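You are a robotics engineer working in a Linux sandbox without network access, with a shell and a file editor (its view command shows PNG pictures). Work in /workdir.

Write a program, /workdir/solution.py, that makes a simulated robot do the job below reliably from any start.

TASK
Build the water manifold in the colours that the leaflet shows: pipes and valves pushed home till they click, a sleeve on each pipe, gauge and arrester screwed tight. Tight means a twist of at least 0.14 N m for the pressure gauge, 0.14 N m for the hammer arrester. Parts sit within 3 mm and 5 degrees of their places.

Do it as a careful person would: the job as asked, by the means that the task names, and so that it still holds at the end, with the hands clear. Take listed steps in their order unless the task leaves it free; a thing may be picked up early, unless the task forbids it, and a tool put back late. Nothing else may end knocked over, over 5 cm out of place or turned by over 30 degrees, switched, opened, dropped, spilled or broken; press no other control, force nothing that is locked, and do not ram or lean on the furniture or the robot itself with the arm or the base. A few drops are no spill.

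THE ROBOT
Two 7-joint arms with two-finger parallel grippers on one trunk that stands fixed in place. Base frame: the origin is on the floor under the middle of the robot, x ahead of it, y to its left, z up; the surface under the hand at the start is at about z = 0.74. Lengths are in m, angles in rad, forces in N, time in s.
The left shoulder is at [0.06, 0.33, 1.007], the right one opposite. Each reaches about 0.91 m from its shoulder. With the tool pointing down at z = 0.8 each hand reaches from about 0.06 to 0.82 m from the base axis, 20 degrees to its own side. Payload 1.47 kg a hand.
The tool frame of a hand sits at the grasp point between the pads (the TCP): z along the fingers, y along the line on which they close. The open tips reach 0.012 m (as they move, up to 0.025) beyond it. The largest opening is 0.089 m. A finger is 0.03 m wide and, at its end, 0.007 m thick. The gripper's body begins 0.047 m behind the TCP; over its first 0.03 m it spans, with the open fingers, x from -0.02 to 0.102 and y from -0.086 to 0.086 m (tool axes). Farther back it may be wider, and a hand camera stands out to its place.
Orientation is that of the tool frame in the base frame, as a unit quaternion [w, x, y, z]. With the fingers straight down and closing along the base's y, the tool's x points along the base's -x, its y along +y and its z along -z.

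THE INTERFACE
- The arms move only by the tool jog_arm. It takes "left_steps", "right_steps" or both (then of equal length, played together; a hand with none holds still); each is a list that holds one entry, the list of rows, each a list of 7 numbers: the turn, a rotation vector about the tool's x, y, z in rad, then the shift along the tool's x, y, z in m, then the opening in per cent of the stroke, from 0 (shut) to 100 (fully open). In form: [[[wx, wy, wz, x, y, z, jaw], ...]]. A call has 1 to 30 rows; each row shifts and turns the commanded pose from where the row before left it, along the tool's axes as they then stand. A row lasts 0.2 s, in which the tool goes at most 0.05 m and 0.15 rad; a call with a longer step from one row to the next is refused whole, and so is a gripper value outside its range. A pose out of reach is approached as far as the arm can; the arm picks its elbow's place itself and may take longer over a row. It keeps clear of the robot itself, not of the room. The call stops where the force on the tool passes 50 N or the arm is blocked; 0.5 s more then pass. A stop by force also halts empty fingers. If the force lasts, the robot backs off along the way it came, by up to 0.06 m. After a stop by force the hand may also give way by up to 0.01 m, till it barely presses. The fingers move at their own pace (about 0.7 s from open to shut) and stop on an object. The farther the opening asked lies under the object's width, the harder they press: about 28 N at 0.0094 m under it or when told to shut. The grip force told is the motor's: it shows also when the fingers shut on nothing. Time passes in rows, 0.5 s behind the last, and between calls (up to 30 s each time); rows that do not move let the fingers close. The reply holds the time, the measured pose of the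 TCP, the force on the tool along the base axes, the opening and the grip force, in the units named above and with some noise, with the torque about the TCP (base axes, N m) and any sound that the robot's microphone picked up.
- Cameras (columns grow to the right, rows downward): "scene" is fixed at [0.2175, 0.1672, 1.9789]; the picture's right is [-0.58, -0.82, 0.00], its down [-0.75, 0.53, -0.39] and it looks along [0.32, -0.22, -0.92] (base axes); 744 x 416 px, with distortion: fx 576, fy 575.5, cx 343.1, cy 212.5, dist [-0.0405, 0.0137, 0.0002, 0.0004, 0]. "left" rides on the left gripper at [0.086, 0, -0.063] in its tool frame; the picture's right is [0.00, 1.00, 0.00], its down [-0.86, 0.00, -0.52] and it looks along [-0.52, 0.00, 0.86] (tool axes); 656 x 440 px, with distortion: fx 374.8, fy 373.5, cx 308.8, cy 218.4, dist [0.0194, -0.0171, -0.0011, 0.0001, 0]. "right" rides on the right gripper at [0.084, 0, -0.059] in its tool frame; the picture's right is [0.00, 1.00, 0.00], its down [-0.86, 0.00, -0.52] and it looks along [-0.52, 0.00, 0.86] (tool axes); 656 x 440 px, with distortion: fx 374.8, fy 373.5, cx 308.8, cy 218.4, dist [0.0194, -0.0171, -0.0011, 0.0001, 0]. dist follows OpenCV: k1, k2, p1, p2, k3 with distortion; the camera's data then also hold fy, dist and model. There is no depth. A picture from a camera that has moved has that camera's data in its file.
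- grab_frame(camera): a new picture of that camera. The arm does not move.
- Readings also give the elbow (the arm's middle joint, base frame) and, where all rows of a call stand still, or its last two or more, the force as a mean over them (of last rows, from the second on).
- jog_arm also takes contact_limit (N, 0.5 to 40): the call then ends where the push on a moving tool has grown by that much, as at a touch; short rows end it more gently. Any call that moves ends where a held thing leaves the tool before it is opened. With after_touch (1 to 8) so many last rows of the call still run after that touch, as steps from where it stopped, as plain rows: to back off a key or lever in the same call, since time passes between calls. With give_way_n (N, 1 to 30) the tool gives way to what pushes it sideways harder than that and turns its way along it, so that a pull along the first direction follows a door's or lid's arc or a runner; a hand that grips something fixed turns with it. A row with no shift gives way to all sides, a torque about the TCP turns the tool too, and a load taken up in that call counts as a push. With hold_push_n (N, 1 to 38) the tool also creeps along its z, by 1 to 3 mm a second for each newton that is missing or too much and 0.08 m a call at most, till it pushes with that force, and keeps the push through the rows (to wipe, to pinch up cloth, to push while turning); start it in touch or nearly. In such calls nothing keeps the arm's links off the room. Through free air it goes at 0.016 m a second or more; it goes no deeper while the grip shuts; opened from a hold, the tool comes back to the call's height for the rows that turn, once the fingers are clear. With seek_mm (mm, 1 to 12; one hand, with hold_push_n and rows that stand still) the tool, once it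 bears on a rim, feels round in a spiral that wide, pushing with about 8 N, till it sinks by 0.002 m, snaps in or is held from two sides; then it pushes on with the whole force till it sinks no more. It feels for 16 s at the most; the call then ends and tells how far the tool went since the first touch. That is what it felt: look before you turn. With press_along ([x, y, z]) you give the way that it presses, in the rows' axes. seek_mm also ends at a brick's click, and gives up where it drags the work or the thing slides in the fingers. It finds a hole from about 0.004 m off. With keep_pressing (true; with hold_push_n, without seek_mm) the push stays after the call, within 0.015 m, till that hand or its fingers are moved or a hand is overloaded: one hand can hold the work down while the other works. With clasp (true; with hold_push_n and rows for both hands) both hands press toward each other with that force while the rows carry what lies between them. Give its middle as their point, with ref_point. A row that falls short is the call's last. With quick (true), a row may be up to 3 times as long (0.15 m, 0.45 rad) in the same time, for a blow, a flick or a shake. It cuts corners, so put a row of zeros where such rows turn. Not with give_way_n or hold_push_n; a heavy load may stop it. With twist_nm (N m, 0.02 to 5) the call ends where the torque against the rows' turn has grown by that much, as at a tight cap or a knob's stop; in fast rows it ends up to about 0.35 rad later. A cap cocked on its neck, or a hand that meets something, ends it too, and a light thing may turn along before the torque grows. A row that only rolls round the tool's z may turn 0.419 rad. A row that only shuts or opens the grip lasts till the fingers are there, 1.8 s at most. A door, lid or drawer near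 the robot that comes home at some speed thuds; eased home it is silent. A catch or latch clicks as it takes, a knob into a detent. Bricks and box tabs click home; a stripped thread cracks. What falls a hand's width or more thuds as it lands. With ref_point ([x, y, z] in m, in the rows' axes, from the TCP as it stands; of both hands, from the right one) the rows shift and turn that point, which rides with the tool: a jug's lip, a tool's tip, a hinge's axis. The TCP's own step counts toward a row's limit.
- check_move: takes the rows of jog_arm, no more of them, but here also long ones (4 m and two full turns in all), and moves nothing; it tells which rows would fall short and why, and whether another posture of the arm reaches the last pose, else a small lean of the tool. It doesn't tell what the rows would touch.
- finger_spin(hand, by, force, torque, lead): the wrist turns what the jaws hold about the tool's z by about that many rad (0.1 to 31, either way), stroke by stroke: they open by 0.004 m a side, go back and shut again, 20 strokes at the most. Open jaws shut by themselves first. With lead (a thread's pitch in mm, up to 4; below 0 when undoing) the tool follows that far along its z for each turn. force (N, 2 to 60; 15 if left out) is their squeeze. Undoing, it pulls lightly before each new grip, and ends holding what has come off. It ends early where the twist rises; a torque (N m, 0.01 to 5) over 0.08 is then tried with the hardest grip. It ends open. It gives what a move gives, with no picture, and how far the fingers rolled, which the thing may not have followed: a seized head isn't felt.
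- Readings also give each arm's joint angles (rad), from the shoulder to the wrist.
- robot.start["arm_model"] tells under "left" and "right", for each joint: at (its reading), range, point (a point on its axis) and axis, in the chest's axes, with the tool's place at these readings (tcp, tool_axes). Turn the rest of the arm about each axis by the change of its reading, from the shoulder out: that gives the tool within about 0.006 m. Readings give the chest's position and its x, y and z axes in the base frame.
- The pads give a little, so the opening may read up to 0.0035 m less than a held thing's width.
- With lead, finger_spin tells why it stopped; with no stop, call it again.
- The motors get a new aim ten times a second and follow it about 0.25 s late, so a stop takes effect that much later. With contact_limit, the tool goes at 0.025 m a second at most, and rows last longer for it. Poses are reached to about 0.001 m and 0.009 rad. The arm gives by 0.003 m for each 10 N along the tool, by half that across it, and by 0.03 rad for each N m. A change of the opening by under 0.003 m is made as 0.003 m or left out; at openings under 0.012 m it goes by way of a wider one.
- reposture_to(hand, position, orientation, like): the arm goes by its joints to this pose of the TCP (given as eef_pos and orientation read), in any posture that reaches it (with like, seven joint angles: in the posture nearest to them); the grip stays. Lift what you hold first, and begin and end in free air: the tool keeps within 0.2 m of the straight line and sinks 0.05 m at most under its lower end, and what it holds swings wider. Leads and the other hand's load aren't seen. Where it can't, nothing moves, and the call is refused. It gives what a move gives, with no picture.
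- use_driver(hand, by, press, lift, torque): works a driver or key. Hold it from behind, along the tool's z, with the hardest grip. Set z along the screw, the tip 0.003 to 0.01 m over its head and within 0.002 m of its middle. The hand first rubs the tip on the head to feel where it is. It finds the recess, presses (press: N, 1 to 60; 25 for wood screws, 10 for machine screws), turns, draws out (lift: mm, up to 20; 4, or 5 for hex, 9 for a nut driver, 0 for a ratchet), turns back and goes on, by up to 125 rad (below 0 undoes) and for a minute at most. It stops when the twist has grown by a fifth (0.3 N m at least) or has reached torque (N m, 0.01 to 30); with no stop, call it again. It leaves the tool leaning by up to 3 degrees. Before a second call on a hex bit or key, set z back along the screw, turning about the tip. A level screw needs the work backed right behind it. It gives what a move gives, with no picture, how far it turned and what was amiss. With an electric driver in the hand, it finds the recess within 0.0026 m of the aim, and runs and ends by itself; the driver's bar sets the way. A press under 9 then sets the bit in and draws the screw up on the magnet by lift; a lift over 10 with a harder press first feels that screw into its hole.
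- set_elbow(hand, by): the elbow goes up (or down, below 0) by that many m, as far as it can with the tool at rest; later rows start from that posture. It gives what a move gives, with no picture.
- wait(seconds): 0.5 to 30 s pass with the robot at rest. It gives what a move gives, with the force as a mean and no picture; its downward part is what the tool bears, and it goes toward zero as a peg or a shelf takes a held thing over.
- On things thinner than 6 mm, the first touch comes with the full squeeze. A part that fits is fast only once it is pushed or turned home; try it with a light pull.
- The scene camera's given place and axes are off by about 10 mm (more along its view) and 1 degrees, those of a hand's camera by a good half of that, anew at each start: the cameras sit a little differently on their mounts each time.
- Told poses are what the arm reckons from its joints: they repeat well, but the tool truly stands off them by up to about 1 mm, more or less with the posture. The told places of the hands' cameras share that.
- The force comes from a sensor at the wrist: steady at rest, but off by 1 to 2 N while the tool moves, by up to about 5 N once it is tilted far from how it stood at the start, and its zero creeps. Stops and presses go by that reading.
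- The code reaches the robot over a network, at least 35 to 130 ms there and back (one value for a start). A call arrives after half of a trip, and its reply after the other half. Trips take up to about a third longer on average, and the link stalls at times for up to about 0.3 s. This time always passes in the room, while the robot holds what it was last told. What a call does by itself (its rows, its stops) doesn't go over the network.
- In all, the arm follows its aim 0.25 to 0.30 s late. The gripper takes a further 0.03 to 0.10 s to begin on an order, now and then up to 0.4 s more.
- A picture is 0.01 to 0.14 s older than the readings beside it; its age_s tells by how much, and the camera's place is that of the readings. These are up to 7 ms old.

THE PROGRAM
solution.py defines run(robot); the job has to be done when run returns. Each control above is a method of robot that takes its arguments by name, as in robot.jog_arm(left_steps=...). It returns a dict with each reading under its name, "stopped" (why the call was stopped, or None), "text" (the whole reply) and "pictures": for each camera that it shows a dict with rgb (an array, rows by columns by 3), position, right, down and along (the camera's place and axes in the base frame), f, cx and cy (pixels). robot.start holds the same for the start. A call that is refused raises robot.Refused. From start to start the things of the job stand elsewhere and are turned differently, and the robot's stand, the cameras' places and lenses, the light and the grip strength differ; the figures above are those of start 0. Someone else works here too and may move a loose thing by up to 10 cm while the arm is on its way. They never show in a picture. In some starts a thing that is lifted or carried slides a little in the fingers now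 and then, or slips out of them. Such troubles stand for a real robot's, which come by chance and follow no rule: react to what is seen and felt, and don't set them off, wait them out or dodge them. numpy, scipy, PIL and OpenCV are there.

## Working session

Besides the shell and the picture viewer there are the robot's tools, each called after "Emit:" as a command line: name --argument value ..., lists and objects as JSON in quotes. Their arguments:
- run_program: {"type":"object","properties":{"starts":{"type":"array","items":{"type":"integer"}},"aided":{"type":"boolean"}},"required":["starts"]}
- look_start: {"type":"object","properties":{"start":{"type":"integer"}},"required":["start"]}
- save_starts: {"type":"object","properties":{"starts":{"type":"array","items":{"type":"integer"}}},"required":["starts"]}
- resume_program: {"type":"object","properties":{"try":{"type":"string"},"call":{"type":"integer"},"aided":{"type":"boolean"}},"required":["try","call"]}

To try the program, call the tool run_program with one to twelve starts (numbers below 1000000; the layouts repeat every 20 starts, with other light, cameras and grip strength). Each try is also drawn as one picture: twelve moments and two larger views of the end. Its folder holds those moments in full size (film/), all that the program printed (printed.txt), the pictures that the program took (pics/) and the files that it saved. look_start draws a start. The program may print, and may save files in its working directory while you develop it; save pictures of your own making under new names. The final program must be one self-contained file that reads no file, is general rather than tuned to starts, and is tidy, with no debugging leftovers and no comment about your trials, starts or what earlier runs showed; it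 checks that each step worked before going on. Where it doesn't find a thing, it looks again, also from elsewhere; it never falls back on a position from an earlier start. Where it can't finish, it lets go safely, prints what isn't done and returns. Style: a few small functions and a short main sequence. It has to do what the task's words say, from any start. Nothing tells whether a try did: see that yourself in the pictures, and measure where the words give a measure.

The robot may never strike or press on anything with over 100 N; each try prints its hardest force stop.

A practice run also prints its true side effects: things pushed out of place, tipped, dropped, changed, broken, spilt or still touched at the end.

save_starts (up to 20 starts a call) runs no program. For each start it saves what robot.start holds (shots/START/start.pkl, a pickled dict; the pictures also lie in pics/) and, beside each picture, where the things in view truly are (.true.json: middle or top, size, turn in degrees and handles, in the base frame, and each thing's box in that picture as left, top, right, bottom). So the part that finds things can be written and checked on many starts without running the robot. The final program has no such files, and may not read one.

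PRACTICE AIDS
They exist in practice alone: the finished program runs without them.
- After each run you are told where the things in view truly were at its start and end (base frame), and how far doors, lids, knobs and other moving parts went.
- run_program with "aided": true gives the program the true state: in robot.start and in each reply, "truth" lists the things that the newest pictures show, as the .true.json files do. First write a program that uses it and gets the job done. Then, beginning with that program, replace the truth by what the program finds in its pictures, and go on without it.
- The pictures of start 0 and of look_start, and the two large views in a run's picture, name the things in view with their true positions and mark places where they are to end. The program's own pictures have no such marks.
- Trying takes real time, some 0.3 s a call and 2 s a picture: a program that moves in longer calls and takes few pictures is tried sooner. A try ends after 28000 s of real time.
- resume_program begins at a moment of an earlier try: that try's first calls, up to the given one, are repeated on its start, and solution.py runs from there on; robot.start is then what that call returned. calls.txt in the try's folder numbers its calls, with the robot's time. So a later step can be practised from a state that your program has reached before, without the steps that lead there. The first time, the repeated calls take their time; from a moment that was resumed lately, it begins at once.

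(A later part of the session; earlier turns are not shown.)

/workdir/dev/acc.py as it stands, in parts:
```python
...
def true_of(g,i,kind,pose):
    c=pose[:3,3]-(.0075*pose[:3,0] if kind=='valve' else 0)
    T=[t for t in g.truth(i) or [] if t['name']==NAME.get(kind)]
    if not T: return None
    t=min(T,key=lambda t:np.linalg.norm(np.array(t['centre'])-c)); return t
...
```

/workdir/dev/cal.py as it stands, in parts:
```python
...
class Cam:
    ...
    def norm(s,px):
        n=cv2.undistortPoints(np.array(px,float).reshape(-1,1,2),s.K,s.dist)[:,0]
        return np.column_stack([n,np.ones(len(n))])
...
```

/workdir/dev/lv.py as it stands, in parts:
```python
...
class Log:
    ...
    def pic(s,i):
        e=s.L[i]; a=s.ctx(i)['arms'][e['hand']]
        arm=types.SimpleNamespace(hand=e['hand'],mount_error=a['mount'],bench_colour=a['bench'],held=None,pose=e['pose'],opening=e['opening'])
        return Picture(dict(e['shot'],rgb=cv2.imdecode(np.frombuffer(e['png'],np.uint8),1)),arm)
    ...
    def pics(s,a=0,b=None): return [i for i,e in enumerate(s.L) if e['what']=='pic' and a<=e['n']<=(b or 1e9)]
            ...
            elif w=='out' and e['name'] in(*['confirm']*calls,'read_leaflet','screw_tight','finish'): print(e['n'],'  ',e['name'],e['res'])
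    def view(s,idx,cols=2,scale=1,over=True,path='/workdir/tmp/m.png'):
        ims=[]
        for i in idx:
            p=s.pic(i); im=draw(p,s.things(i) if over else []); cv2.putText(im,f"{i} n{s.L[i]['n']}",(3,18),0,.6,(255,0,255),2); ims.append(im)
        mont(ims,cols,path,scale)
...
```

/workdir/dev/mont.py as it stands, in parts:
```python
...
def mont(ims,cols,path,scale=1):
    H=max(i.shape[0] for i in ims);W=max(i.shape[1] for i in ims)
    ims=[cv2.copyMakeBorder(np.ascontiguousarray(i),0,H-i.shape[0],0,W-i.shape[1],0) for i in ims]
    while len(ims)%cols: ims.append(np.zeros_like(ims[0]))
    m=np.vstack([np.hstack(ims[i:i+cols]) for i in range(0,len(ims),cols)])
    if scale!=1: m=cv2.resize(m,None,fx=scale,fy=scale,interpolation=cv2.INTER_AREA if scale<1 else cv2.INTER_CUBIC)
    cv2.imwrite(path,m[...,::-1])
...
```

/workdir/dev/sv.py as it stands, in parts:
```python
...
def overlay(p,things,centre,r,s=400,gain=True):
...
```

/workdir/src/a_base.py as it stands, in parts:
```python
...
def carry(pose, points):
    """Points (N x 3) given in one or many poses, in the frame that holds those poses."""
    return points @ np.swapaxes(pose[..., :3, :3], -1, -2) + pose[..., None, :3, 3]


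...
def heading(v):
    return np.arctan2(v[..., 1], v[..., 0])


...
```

```bash
cd /workdir
cd dev; export OMP_NUM_THREADS=1; cat > yaw.py <<'E'
from lv import *
from acc import true_of
def yaw(T): return np.degrees(heading(T[:3,0]))
for k in eval(sys.argv[2]):
    g=Log(sys.argv[1],k)
    print('==',k,'board yaw %.1f'%yaw(g.L[-1]['state'][0][2]))
    for i,e in enumerate(g.L):
        if e['what']=='in' and e['name']=='find_handle':
            j=next(j for j in range(i+1,len(g.L)) if g.L[j]['what'] in('out','exc') and g.L[j]['name']==e['name']); o=g.L[j]; h=e['args'][0]
            s=[x for x in g.L[i:j] if x['what']=='settle'][0]; a,b=s['a'],s['b']
            t=true_of(g,j,'valve',a)
            if t and np.linalg.norm(np.array(t['centre'])-a[:3,3])>.02: t=None
            T=o['arms'][h]['pose']
            later=[x for x in g.L[j:] if x['what']=='call' and x['name']=='grab_frame' for x in x['rep'].get('truth') or [] if 'valve' in x['name'] and np.linalg.norm(np.array(x['centre'])-a[:3,3]+(.0075,0,0))<.006]
            nx=next(x for x in g.L[j:] if x['what']=='in' and x['name'] in('finish','take','find_handle','survey'))['name']
            print(k,s['n'],h[0],e['args'][1][0],np.round(a[:2,3],3),'cam%.0f'%((np.degrees(heading(T[:3,0]))-yaw(a)+180)%360-180),'prior %.1f'%yaw(a),'-> %.1f (%.2f)'%(yaw(b),s['like']),*(('TRUE',(t['yaw']+90+180)%360-180,'tilt',t['tilt'],np.round((b[:3,3]-.0075*b[:3,0]-t['centre'])*1000,1)) if t else ()),nx,'END',later and later[-1]['yaw']+90)
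E
python3 yaw.py 16 "[100,104,105,106,107,108]"
```

```text
== 100 board yaw -0.0
100 634 l r [ 0.684 -0.068] cam-48 prior -0.0 -> -4.2 (0.60) TRUE -6.0 tilt 0 [-0.8  1.1  0. ] take END -2.0
100 652 r r [ 0.684 -0.07 ] cam16 prior -0.0 -> 0.2 (0.56) TRUE -2.0 tilt 0 [-0.4 -0.2  0. ] finish END -2.0
100 711 r r [ 0.684 -0.13 ] cam28 prior -0.0 -> 8.7 (0.43) take END 2.0
100 726 r r [ 0.685 -0.13 ] cam-37 prior -0.0 -> 3.3 (0.44) TRUE 1.0 tilt 0 [ 0.1 -0.2  0. ] take END 2.0
100 741 r r [ 0.684 -0.13 ] cam-8 prior -0.0 -> -4.8 (0.49) take END 2.0
100 756 r r [ 0.684 -0.131] cam15 prior -0.0 -> 2.5 (0.39) find_handle END 2.0
100 759 r r [ 0.684 -0.131] cam15 prior -0.0 -> 3.6 (0.41) find_handle END 2.0
100 762 r r [ 0.684 -0.13 ] cam8 prior -0.0 -> 0.9 (0.45) TRUE 2.0 tilt 0 [-0.7  0.5  0. ] finish END 2.0
100 840 r r [ 0.684 -0.19 ] cam23 prior -0.0 -> 5.8 (0.51) take END []
100 855 r r [ 0.685 -0.19 ] cam11 prior -0.0 -> 0.6 (0.54) finish END []
100 913 r b [ 0.595 -0.071] cam79 prior -0.0 -> 8.3 (0.65) TRUE 6.0 tilt 0 [-0.6 -1.1  0. ] take END 3.0
100 929 r b [ 0.595 -0.071] cam9 prior -0.0 -> -4.4 (0.55) TRUE -2.0 tilt 0 [ 0. -0.  0.] take END 3.0
100 944 r b [ 0.594 -0.07 ] cam30 prior -0.0 -> 0.3 (0.63) TRUE 3.0 tilt 0 [-0.1  0.7  0. ] finish END 3.0
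100 1009 r b [ 0.594 -0.13 ] cam-6 prior -0.0 -> -7.6 (0.40) TRUE -5.0 tilt 0 [-0.2 -0.1  0. ] find_handle END 0.0
100 1012 r b [ 0.594 -0.13 ] cam8 prior -0.0 -> -7.6 (0.41) TRUE -5.0 tilt 0 [-0.4 -0.2  0. ] find_handle END 0.0
100 1015 r b [ 0.594 -0.13 ] cam8 prior -0.0 -> -5.0 (0.45) TRUE -5.0 tilt 0 [-0.3 -0.8  0. ] take END 0.0
100 1030 r b [ 0.594 -0.13 ] cam6 prior -0.0 -> 0.8 (0.51) TRUE 0.0 tilt 0 [-0.5 -0.1  0. ] finish END 0.0
100 1093 r b [ 0.594 -0.19 ] cam5 prior -0.0 -> 6.6 (0.60) TRUE 9.0 tilt 0 [-0.  -0.1  0. ] take END 3.0
100 1108 r b [ 0.594 -0.19 ] cam-10 prior -0.0 -> 4.5 (0.59) TRUE 3.0 tilt 0 [-0.1 -0.4  0. ] take END 3.0
100 1123 r b [ 0.594 -0.19 ] cam-5 prior -0.0 -> -4.1 (0.62) TRUE -1.0 tilt 0 [-0.2  0.3  0. ] take END 3.0
100 1138 r b [ 0.594 -0.19 ] cam13 prior -0.0 -> 0.0 (0.54) TRUE 3.0 tilt 0 [-0.2 -0.2  0. ] finish END []
== 104 board yaw 0.3
104 729 l r [0.683 0.031] cam-77 prior 0.3 -> 1.8 (0.58) TRUE 0.0 tilt 0 [-1.3  0.3  0. ] finish END 0.0
104 810 l r [ 0.683 -0.03 ] cam-1 prior 0.3 -> 11.7 (0.41) TRUE 10.0 tilt 0 [-1.6 -0.   0. ] find_handle END -1.0
104 813 l r [ 0.683 -0.029] cam28 prior 0.3 -> 11.4 (0.40) TRUE 10.0 tilt 0 [-1.5  0.3  0. ] find_handle END -1.0
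104 816 l r [ 0.682 -0.029] cam-11 prior 0.3 -> 11.9 (0.37) TRUE 10.0 tilt 0 [-1.9  0.3  0. ] find_handle END -1.0
104 819 l r [ 0.683 -0.029] cam37 prior 0.3 -> 12.0 (0.33) TRUE 10.0 tilt 0 [-1.6  0.2  0. ] find_handle END -1.0
104 823 l r [ 0.683 -0.029] cam-27 prior 0.3 -> 7.0 (0.54) TRUE 10.0 tilt 0 [-1.2  0.8  0. ] take END -1.0
104 840 r r [ 0.684 -0.03 ] cam-5 prior 0.3 -> 4.4 (0.33) TRUE 3.0 tilt 0 [-0.2 -0.6  0. ] find_handle END -1.0
104 843 r r [ 0.684 -0.031] cam19 prior 0.3 -> 5.0 (0.36) TRUE 3.0 tilt 0 [-0.1 -1.2  0. ] find_handle END -1.0
104 846 r r [ 0.685 -0.03 ] cam-13 prior 0.3 -> 0.6 (0.28) TRUE 3.0 tilt 0 [0.  0.1 0. ] find_handle END -1.0
104 849 r r [ 0.685 -0.03 ] cam21 prior 0.3 -> 5.6 (0.41) TRUE 3.0 tilt 0 [ 0.2 -1.2  0. ] find_handle END -1.0
104 852 r r [ 0.684 -0.03 ] cam11 prior 0.3 -> 4.8 (0.39) TRUE 3.0 tilt 0 [-0.3 -0.9  0. ] find_handle END -1.0
104 855 r r [ 0.684 -0.031] cam26 prior 0.3 -> 5.0 (0.37) TRUE 3.0 tilt 0 [-0.2 -1.3  0. ] survey END -1.0
104 900 r r [ 0.685 -0.03 ] cam14 prior 7.1 -> 0.3 (0.32) TRUE 3.0 tilt 0 [ 0.2 -0.4  0. ] find_handle END -1.0
104 903 r r [ 0.684 -0.03 ] cam-0 prior 7.1 -> 4.4 (0.47) TRUE 3.0 tilt 0 [-0.1 -0.8  0. ] take END -1.0
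104 918 r r [ 0.684 -0.03 ] cam18 prior 0.3 -> -3.9 (0.42) TRUE -1.0 tilt 0 [-0.1  0.   0. ] find_handle END -1.0
104 921 r r [ 0.685 -0.031] cam40 prior 0.3 -> -3.9 (0.31) TRUE -1.0 tilt 0 [ 0.4 -0.5  0. ] find_handle END -1.0
104 925 r r [ 0.684 -0.03 ] cam-14 prior 0.3 -> -3.9 (0.42) TRUE -1.0 tilt 0 [-0.2  0.6  0. ] find_handle END -1.0
104 929 r r [ 0.685 -0.031] cam48 prior 0.3 -> -3.6 (0.41) TRUE -1.0 tilt 0 [ 0.  -0.5  0. ] find_handle END -1.0
104 932 r r [ 0.685 -0.031] cam30 prior 0.3 -> -4.2 (0.41) TRUE -1.0 tilt 0 [ 0.1 -0.2  0. ] find_handle END -1.0
104 935 r r [ 0.685 -0.031] cam36 prior 0.3 -> -5.6 (0.37) TRUE -1.0 tilt 0 [ 0. -0.  0.] survey END -1.0
104 979 r r [ 0.685 -0.03 ] cam4 prior -2.1 -> -4.6 (0.42) TRUE -1.0 tilt 0 [0.1 0.3 0. ] find_handle END -1.0
104 982 r r [ 0.685 -0.03 ] cam12 prior -2.1 -> 0.3 (0.43) TRUE -1.0 tilt 0 [ 0.2 -0.5  0. ] finish END -1.0
104 1040 r r [ 0.685 -0.09 ] cam16 prior 0.3 -> 6.8 (0.51) take END 3.0
104 1055 r r [ 0.684 -0.09 ] cam10 prior 0.3 -> 0.5 (0.46) finish END 3.0
104 1191 l b [0.593 0.031] cam-31 prior 0.3 -> 11.2 (0.63) TRUE 9.0 tilt 0 [-1.3  0.2  0. ] take END -2.0
104 1208 r b [0.595 0.029] cam27 prior 0.3 -> -0.2 (0.53) TRUE -2.0 tilt 0 [ 0.5 -0.7  0. ] finish END -2.0
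104 1276 l b [ 0.593 -0.03 ] cam9 prior 0.3 -> 11.5 (0.59) TRUE 10.0 tilt 0 [-0.9  0.7  0. ] take END -1.0
104 1293 r b [ 0.594 -0.031] cam26 prior 0.3 -> 1.0 (0.40) TRUE -1.0 tilt 0 [-0.4 -1.3  0. ] find_handle END -1.0
104 1296 r b [ 0.594 -0.031] cam26 prior 0.3 -> 0.2 (0.48) TRUE -1.0 tilt 0 [-0.1 -1.1  0. ] finish END -1.0
104 1358 r b [ 0.595 -0.091] cam50 prior 0.3 -> 6.2 (0.55) TRUE 10.0 tilt 0 [ 0.3 -0.2  0. ] take END 4.0
104 1373 r b [ 0.595 -0.09 ] cam-6 prior 0.3 -> 1.6 (0.54) TRUE 4.0 tilt 0 [0.2 0.8 0. ] finish END []
== 105 board yaw 0.0
105 596 l r [0.684 0.129] cam5 prior 0.0 -> 5.8 (0.56) TRUE 8.0 tilt 0 [-0.3 -0.4  0. ] take END -2.0
105 611 l r [0.684 0.13 ] cam-7 prior 0.0 -> 4.7 (0.65) TRUE 2.0 tilt 0 [-1.5 -1.1  0. ] take END -2.0
105 626 l r [0.685 0.13 ] cam-44 prior 0.0 -> -5.2 (0.56) TRUE -3.0 tilt 0 [-0.6  0.6  0. ] take END -2.0
105 641 l r [0.684 0.13 ] cam-15 prior 0.0 -> 4.8 (0.57) TRUE 2.0 tilt 0 [-0.  -0.5  0. ] take END -2.0
105 656 l r [0.685 0.13 ] cam-27 prior 0.0 -> 0.6 (0.60) TRUE -2.0 tilt 0 [ 0.1 -0.2  0. ] finish END -2.0
105 718 r r [0.685 0.069] cam52 prior 0.0 -> 12.2 (0.41) find_handle END 0.0
105 724 l r [0.684 0.069] cam17 prior 0.0 -> 13.0 (0.44) take END 0.0
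105 739 l r [0.684 0.069] cam10 prior 0.0 -> -4.2 (0.50) take END 0.0
105 755 l r [0.684 0.069] cam-8 prior 0.0 -> 1.4 (0.52) finish END 0.0
105 816 l r [0.684 0.009] cam29 prior 0.0 -> 5.1 (0.56) take END []
105 834 r r [0.685 0.009] cam20 prior 0.0 -> 0.5 (0.43) finish END []
105 896 l b [0.594 0.131] cam-75 prior 0.0 -> -3.9 (0.63) TRUE -8.0 tilt 0 [-0.6  0.1  0. ] take END -4.0
105 912 l b [0.594 0.13 ] cam-10 prior 0.0 -> -1.4 (0.67) TRUE -4.0 tilt 0 [-0.6 -0.1  0. ] finish END -4.0
105 969 l b [0.594 0.07 ] cam-13 prior 0.0 -> 0.9 (0.57) TRUE -2.0 tilt 0 [-0.4 -0.4  0. ] finish END -2.0
105 1033 l b [0.594 0.01 ] cam-11 prior 0.0 -> 7.3 (0.55) TRUE 10.0 tilt 0 [-1.3  0.6  0. ] take END -2.0
105 1053 l b [0.594 0.01 ] cam-60 prior 0.0 -> 5.3 (0.63) TRUE 3.0 tilt 0 [-1.2  0.   0. ] take END -2.0
105 1070 r b [0.595 0.01 ] cam-13 prior 0.0 -> 0.1 (0.52) TRUE -2.0 tilt 0 [-0.3  0.4  0. ] finish END []
== 106 board yaw 0.0
106 615 l r [0.684 0.08 ] cam-0 prior 0.0 -> -6.8 (0.59) TRUE -9.0 tilt 0 [-1.1  0.3  0. ] take END 2.0
106 630 l r [0.684 0.081] cam-42 prior 0.0 -> -5.1 (0.66) TRUE -3.0 tilt 0 [-0.7  1.8  0. ] take END 2.0
106 646 l r [0.684 0.081] cam-25 prior 0.0 -> 0.0 (0.60) TRUE 2.0 tilt 0 [-0.8  1.1  0. ] finish END 2.0
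106 721 l r [0.685 0.02 ] cam28 prior 0.0 -> -2.3 (0.48) TRUE -5.0 tilt 0 [ 0.2 -0.2  0. ] finish END -5.0
106 782 l r [ 0.684 -0.039] cam-12 prior 0.0 -> 7.6 (0.50) take END -3.0
106 799 r r [ 0.684 -0.041] cam0 prior 0.0 -> 4.2 (0.51) take END -3.0
106 814 r r [ 0.685 -0.041] cam-8 prior 0.0 -> -0.3 (0.43) finish END -3.0
106 872 l b [0.593 0.08 ] cam-30 prior 0.0 -> 11.8 (0.64) TRUE 9.0 tilt 0 [-0.8  0.9  0. ] take END -2.0
106 887 l b [0.593 0.081] cam-56 prior 0.0 -> -0.0 (0.59) TRUE -3.0 tilt 0 [-1.3  1.1  0. ] finish END -2.0
106 954 l b [0.594 0.02 ] cam-24 prior 0.0 -> 12.3 (0.52) TRUE 10.0 tilt 0 [-1.4 -0.1  0. ] take END -3.0
106 969 l b [0.594 0.021] cam-31 prior 0.0 -> -0.3 (0.52) TRUE -3.0 tilt 0 [-0.5  0.9  0. ] finish END -3.0
106 1039 l b [ 0.594 -0.04 ] cam-15 prior 0.0 -> 12.0 (0.59) TRUE 10.0 tilt 0 [-0.6  0.8  0. ] take END -2.0
106 1056 r b [ 0.594 -0.041] cam44 prior 0.0 -> -0.1 (0.61) TRUE -2.0 tilt 0 [-0.5 -1.3  0. ] finish END []
== 107 board yaw 0.1
107 611 l r [0.734 0.08 ] cam12 prior 0.1 -> -5.7 (0.58) take END []
107 626 l r [0.734 0.08 ] cam-10 prior 0.1 -> -0.3 (0.53) finish END []
107 714 l r [0.733 0.02 ] cam-52 prior 0.1 -> 11.3 (0.45) take END []
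107 732 r r [0.734 0.021] cam-20 prior 0.1 -> 0.5 (0.39) find_handle END []
107 735 r r [0.734 0.021] cam-8 prior 0.1 -> 0.4 (0.46) finish END []
107 1396 l b [0.644 0.08 ] cam-16 prior 0.1 -> 7.4 (0.55) TRUE 10.0 tilt 0 [-0.9  0.9  0. ] take END 3.0
107 1411 l b [0.644 0.08 ] cam-18 prior 0.1 -> 0.4 (0.55) TRUE 3.0 tilt 0 [-1.3  0.9  0. ] finish END 3.0
107 1494 r b [0.644 0.021] cam-14 prior 0.1 -> -5.6 (0.60) TRUE -8.0 tilt 0 [-0.   0.5  0. ] take END -3.0
107 1512 l b [0.644 0.02 ] cam20 prior 0.1 -> -0.1 (0.46) TRUE -3.0 tilt 0 [-0.3 -0.   0. ] finish END -3.0
107 1569 r b [ 0.644 -0.04 ] cam23 prior 0.1 -> -1.0 (0.60) TRUE -4.0 tilt 0 [-0.4  0.1  0. ] finish END []
== 108 board yaw 0.0
108 520 l r [0.684 0.13 ] cam22 prior 0.0 -> 10.3 (0.48) take END []
108 535 l r [0.684 0.13 ] cam-14 prior 0.0 -> 0.5 (0.61) finish END []
108 618 l r [0.684 0.07 ] cam-17 prior 0.0 -> 7.5 (0.38) TRUE 10.0 tilt 0 [-0.3  1.3  0. ] find_handle END -2.0
108 622 r r [0.685 0.068] cam43 prior 0.0 -> 11.6 (0.46) TRUE 10.0 tilt 0 [ 0.7 -1.1  0. ] take END -2.0
108 639 l r [0.685 0.07 ] cam-12 prior 0.0 -> 1.0 (0.49) TRUE -2.0 tilt 0 [0.  0.1 0. ] finish END -2.0
108 705 l r [0.685 0.01 ] cam8 prior 0.0 -> 6.8 (0.49) take END []
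108 723 r r [0.685 0.009] cam27 prior 0.0 -> -0.1 (0.55) finish END []
108 788 l b [0.594 0.131] cam-45 prior 0.0 -> -0.9 (0.64) TRUE -4.0 tilt 0 [-0.1 -0.2  0. ] finish END -4.0
108 848 l b [0.594 0.07 ] cam-18 prior 0.0 -> 12.7 (0.52) TRUE 10.0 tilt 0 [0.1 0.6 0. ] take END -3.0
108 865 r b [0.595 0.069] cam35 prior 0.0 -> 0.6 (0.49) TRUE -3.0 tilt 0 [ 0.7 -0.9  0. ] finish END -3.0
108 924 l b [0.594 0.01 ] cam-31 prior 0.0 -> 12.2 (0.58) TRUE 10.0 tilt 0 [-0.1  0.6  0. ] take END -3.0
108 941 r b [0.594 0.009] cam18 prior 0.0 -> -0.1 (0.52) TRUE -3.0 tilt 0 [-0. -1.  0.] finish END []
```

View /workdir/runs/016_start107/film.png

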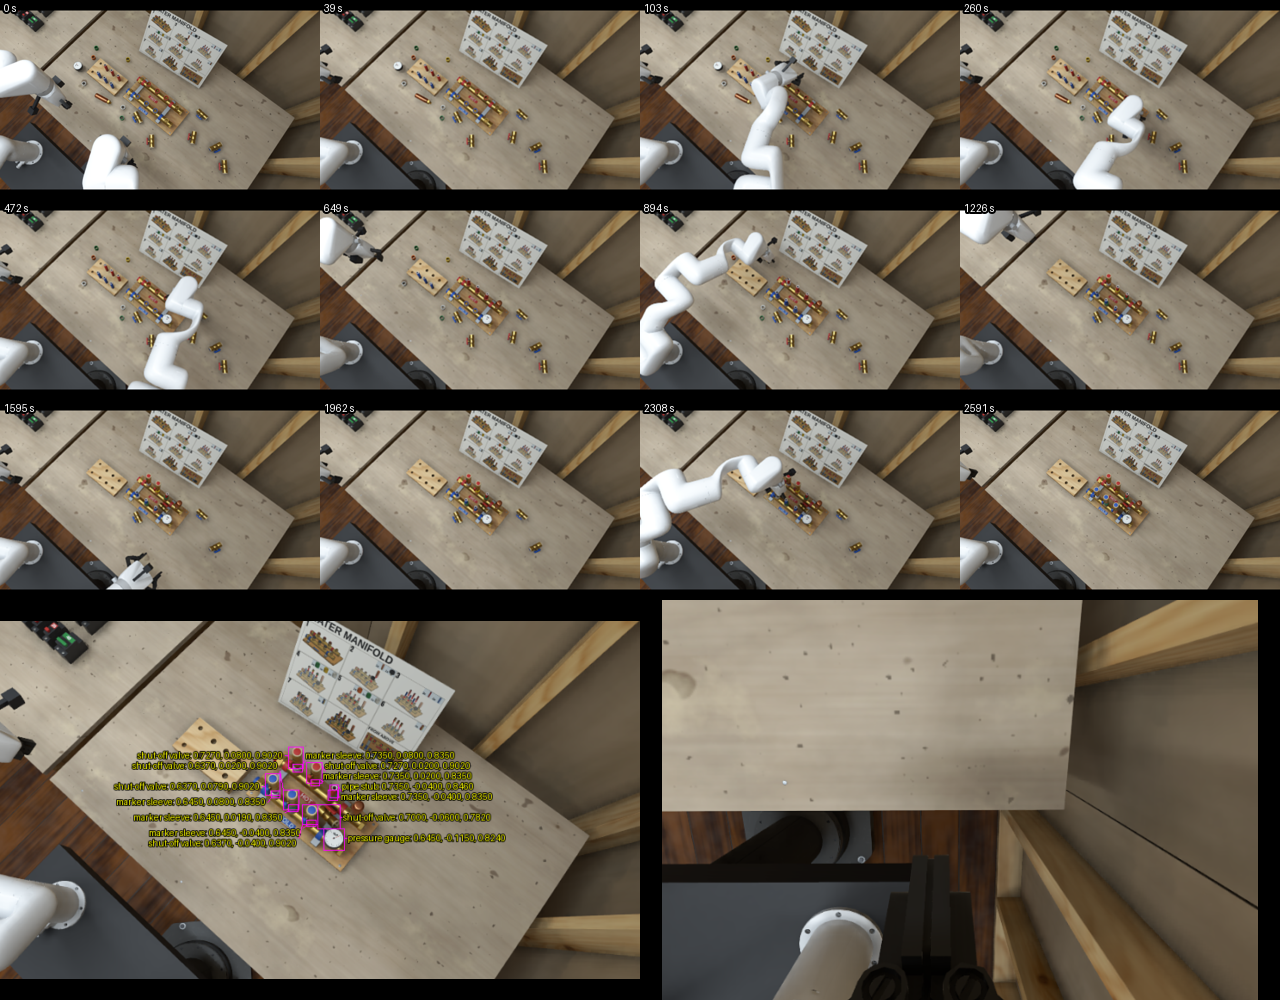

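```bash
cd /workdir/dev; export OMP_NUM_THREADS=1; cat > x.py <<'E'
from lv import *
from acc import true_of
D=[]
for k in (100,104,105,106,107,108):
    g=Log(16,k)
    for i,e in enumerate(g.L):
        if e['what']=='in' and e['name']=='find_handle':
            j=next(j for j in range(i,len(g.L)) if g.L[j]['what']=='settle'); s=g.L[j]
            t=true_of(g,j,'valve',s['a'])
            if not t or np.linalg.norm(np.array(t['centre'])-s['a'][:3,3])>.02: continue
            p=g.pic(max(x for x in g.pics() if x<j))
            D.append((k,s['n'],p,s['a'],s['b'],e['args'][1].split()[0],t['yaw']+90))
pickle.dump(D,open('/workdir/tmp/handles.pkl','wb'))
ims=[]
for k,n,p,a,b,c,y in D[::7][:12]:
    im=overlay(p,[],carry(b,np.array([[-.012,0,.025]]))[0],.03,s=480); cv2.putText(im,f"{k} {n}",(3,18),0,.6,(255,0,255),2); ims.append(im)
mont(ims,4,'/workdir/tmp/m.png',1); print(len(D))
E
python3 x.py; cat > slips.py <<'E'
from lv import *
for run,ks in eval(sys.argv[1]):
  for k in ks:
    g=Log(run,k)
    for i,e in enumerate(g.L):
        if e['what']=='exc' and e['name']=='work_on' and 'slipped' in e['text']:
            j=max(j for j in range(i) if g.L[j]['what']=='out' and g.L[j]['name']=='take'); tk=g.L[j]
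            h=next(h for h in tk['arms'] if tk['arms'][h]['held'] is not None); n=tk['arms'][h]['held']
            C=[c for c in g.L[j:i] if c['what']=='call']
            after=next((x['state'][n][2] for x in g.L[i:] if x['what']=='out' and x['name']=='survey'),None)
            print(run,k,e['n'],tk['state'][n][:2],'from',np.round(tk['state'][n][2][:3,3],2),' '.join(f"{c['name'][:3]}{np.round(c['rep'].get(h+'_eef_pos',[0]),2)}".replace(' ',',') for c in C),'=> found',None if after is None else np.round(after[:3,3],2))
E
python3 slips.py "[(14,[1,2,3,9]),(16,[100,104,105,106,107,108])]"
```

```text
78
14 1 655 ('valve', 'red') from [ 0.76 -0.36  0.75] rep[,0.65,-0.06,,1.05] rep[0.43,0.12,0.83] jog[0.43,0.12,0.83] gra[0] jog[0.43,0.12,0.77] jog[0.43,0.12,0.77] jog[0.43,0.12,0.77] jog[0.43,0.12,0.83] jog[0.43,0.12,0.83] jog[0.43,0.12,0.83] gra[0] rep[,0.53,-0.25,,1.01] rep[,0.33,-0.48,,1.1,] rep[,0.33,-0.48,,1.1,] rep[,0.33,-0.48,,1.1,] jog[,0.33,-0.48,,1.1,] gra[0] jog[,0.33,-0.48,,1.1,] jog[,0.33,-0.48,,1.1,] jog[,0.33,-0.48,,1.1,] jog[,0.33,-0.48,,1.1,] => found [0.43 0.12 0.75]
14 1 823 ('valve', 'blue') from [ 0.39 -0.02  0.75] rep[0.39,0.16,1.01] rep[0.42,0.2,,0.95] => found [0.42 0.41 0.78]
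14 1 884 ('valve', 'blue') from [0.42 0.41 0.78] rep[0.57,0.27,0.92] => found [0.57 0.31 0.78]
14 1 1015 ('valve', 'blue') from [ 0.43 -0.26  0.78] rep[,0.43,-0.26,,0.9,] => found [ 0.56 -0.24  0.78]
14 3 927 ('valve', 'blue') from [ 0.44 -0.06  0.78] rep[,0.51,-0.02,,1.,,] => found [ 0.41 -0.08  0.75]
14 3 990 ('valve', 'blue') from [ 0.41 -0.08  0.75] rep[0.39,0.1,,0.99] rep[0.41,0.15,0.92] rep[0.43,0.1,,0.89] => found [0.41 0.05 0.75]
16 104 559 ('valve', 'red') from [ 0.53 -0.16  0.75] jog[,0.53,-0.16,,0.83] rep[,0.48,-0.14,,1.05] => found [ 0.53 -0.19  0.75]
16 104 1094 ('valve', 'blue') from [0.43 0.12 0.75] jog[0.43,0.1,,0.83] => found [0.44 0.1  0.75]
16 107 757 ('valve', 'red') from [ 0.66 -0.49  0.75] jog[,0.67,-0.48,,0.83] rep[,0.66,-0.48,,0.87] rep[,0.7,,-0.11,,0.97] => found None
```

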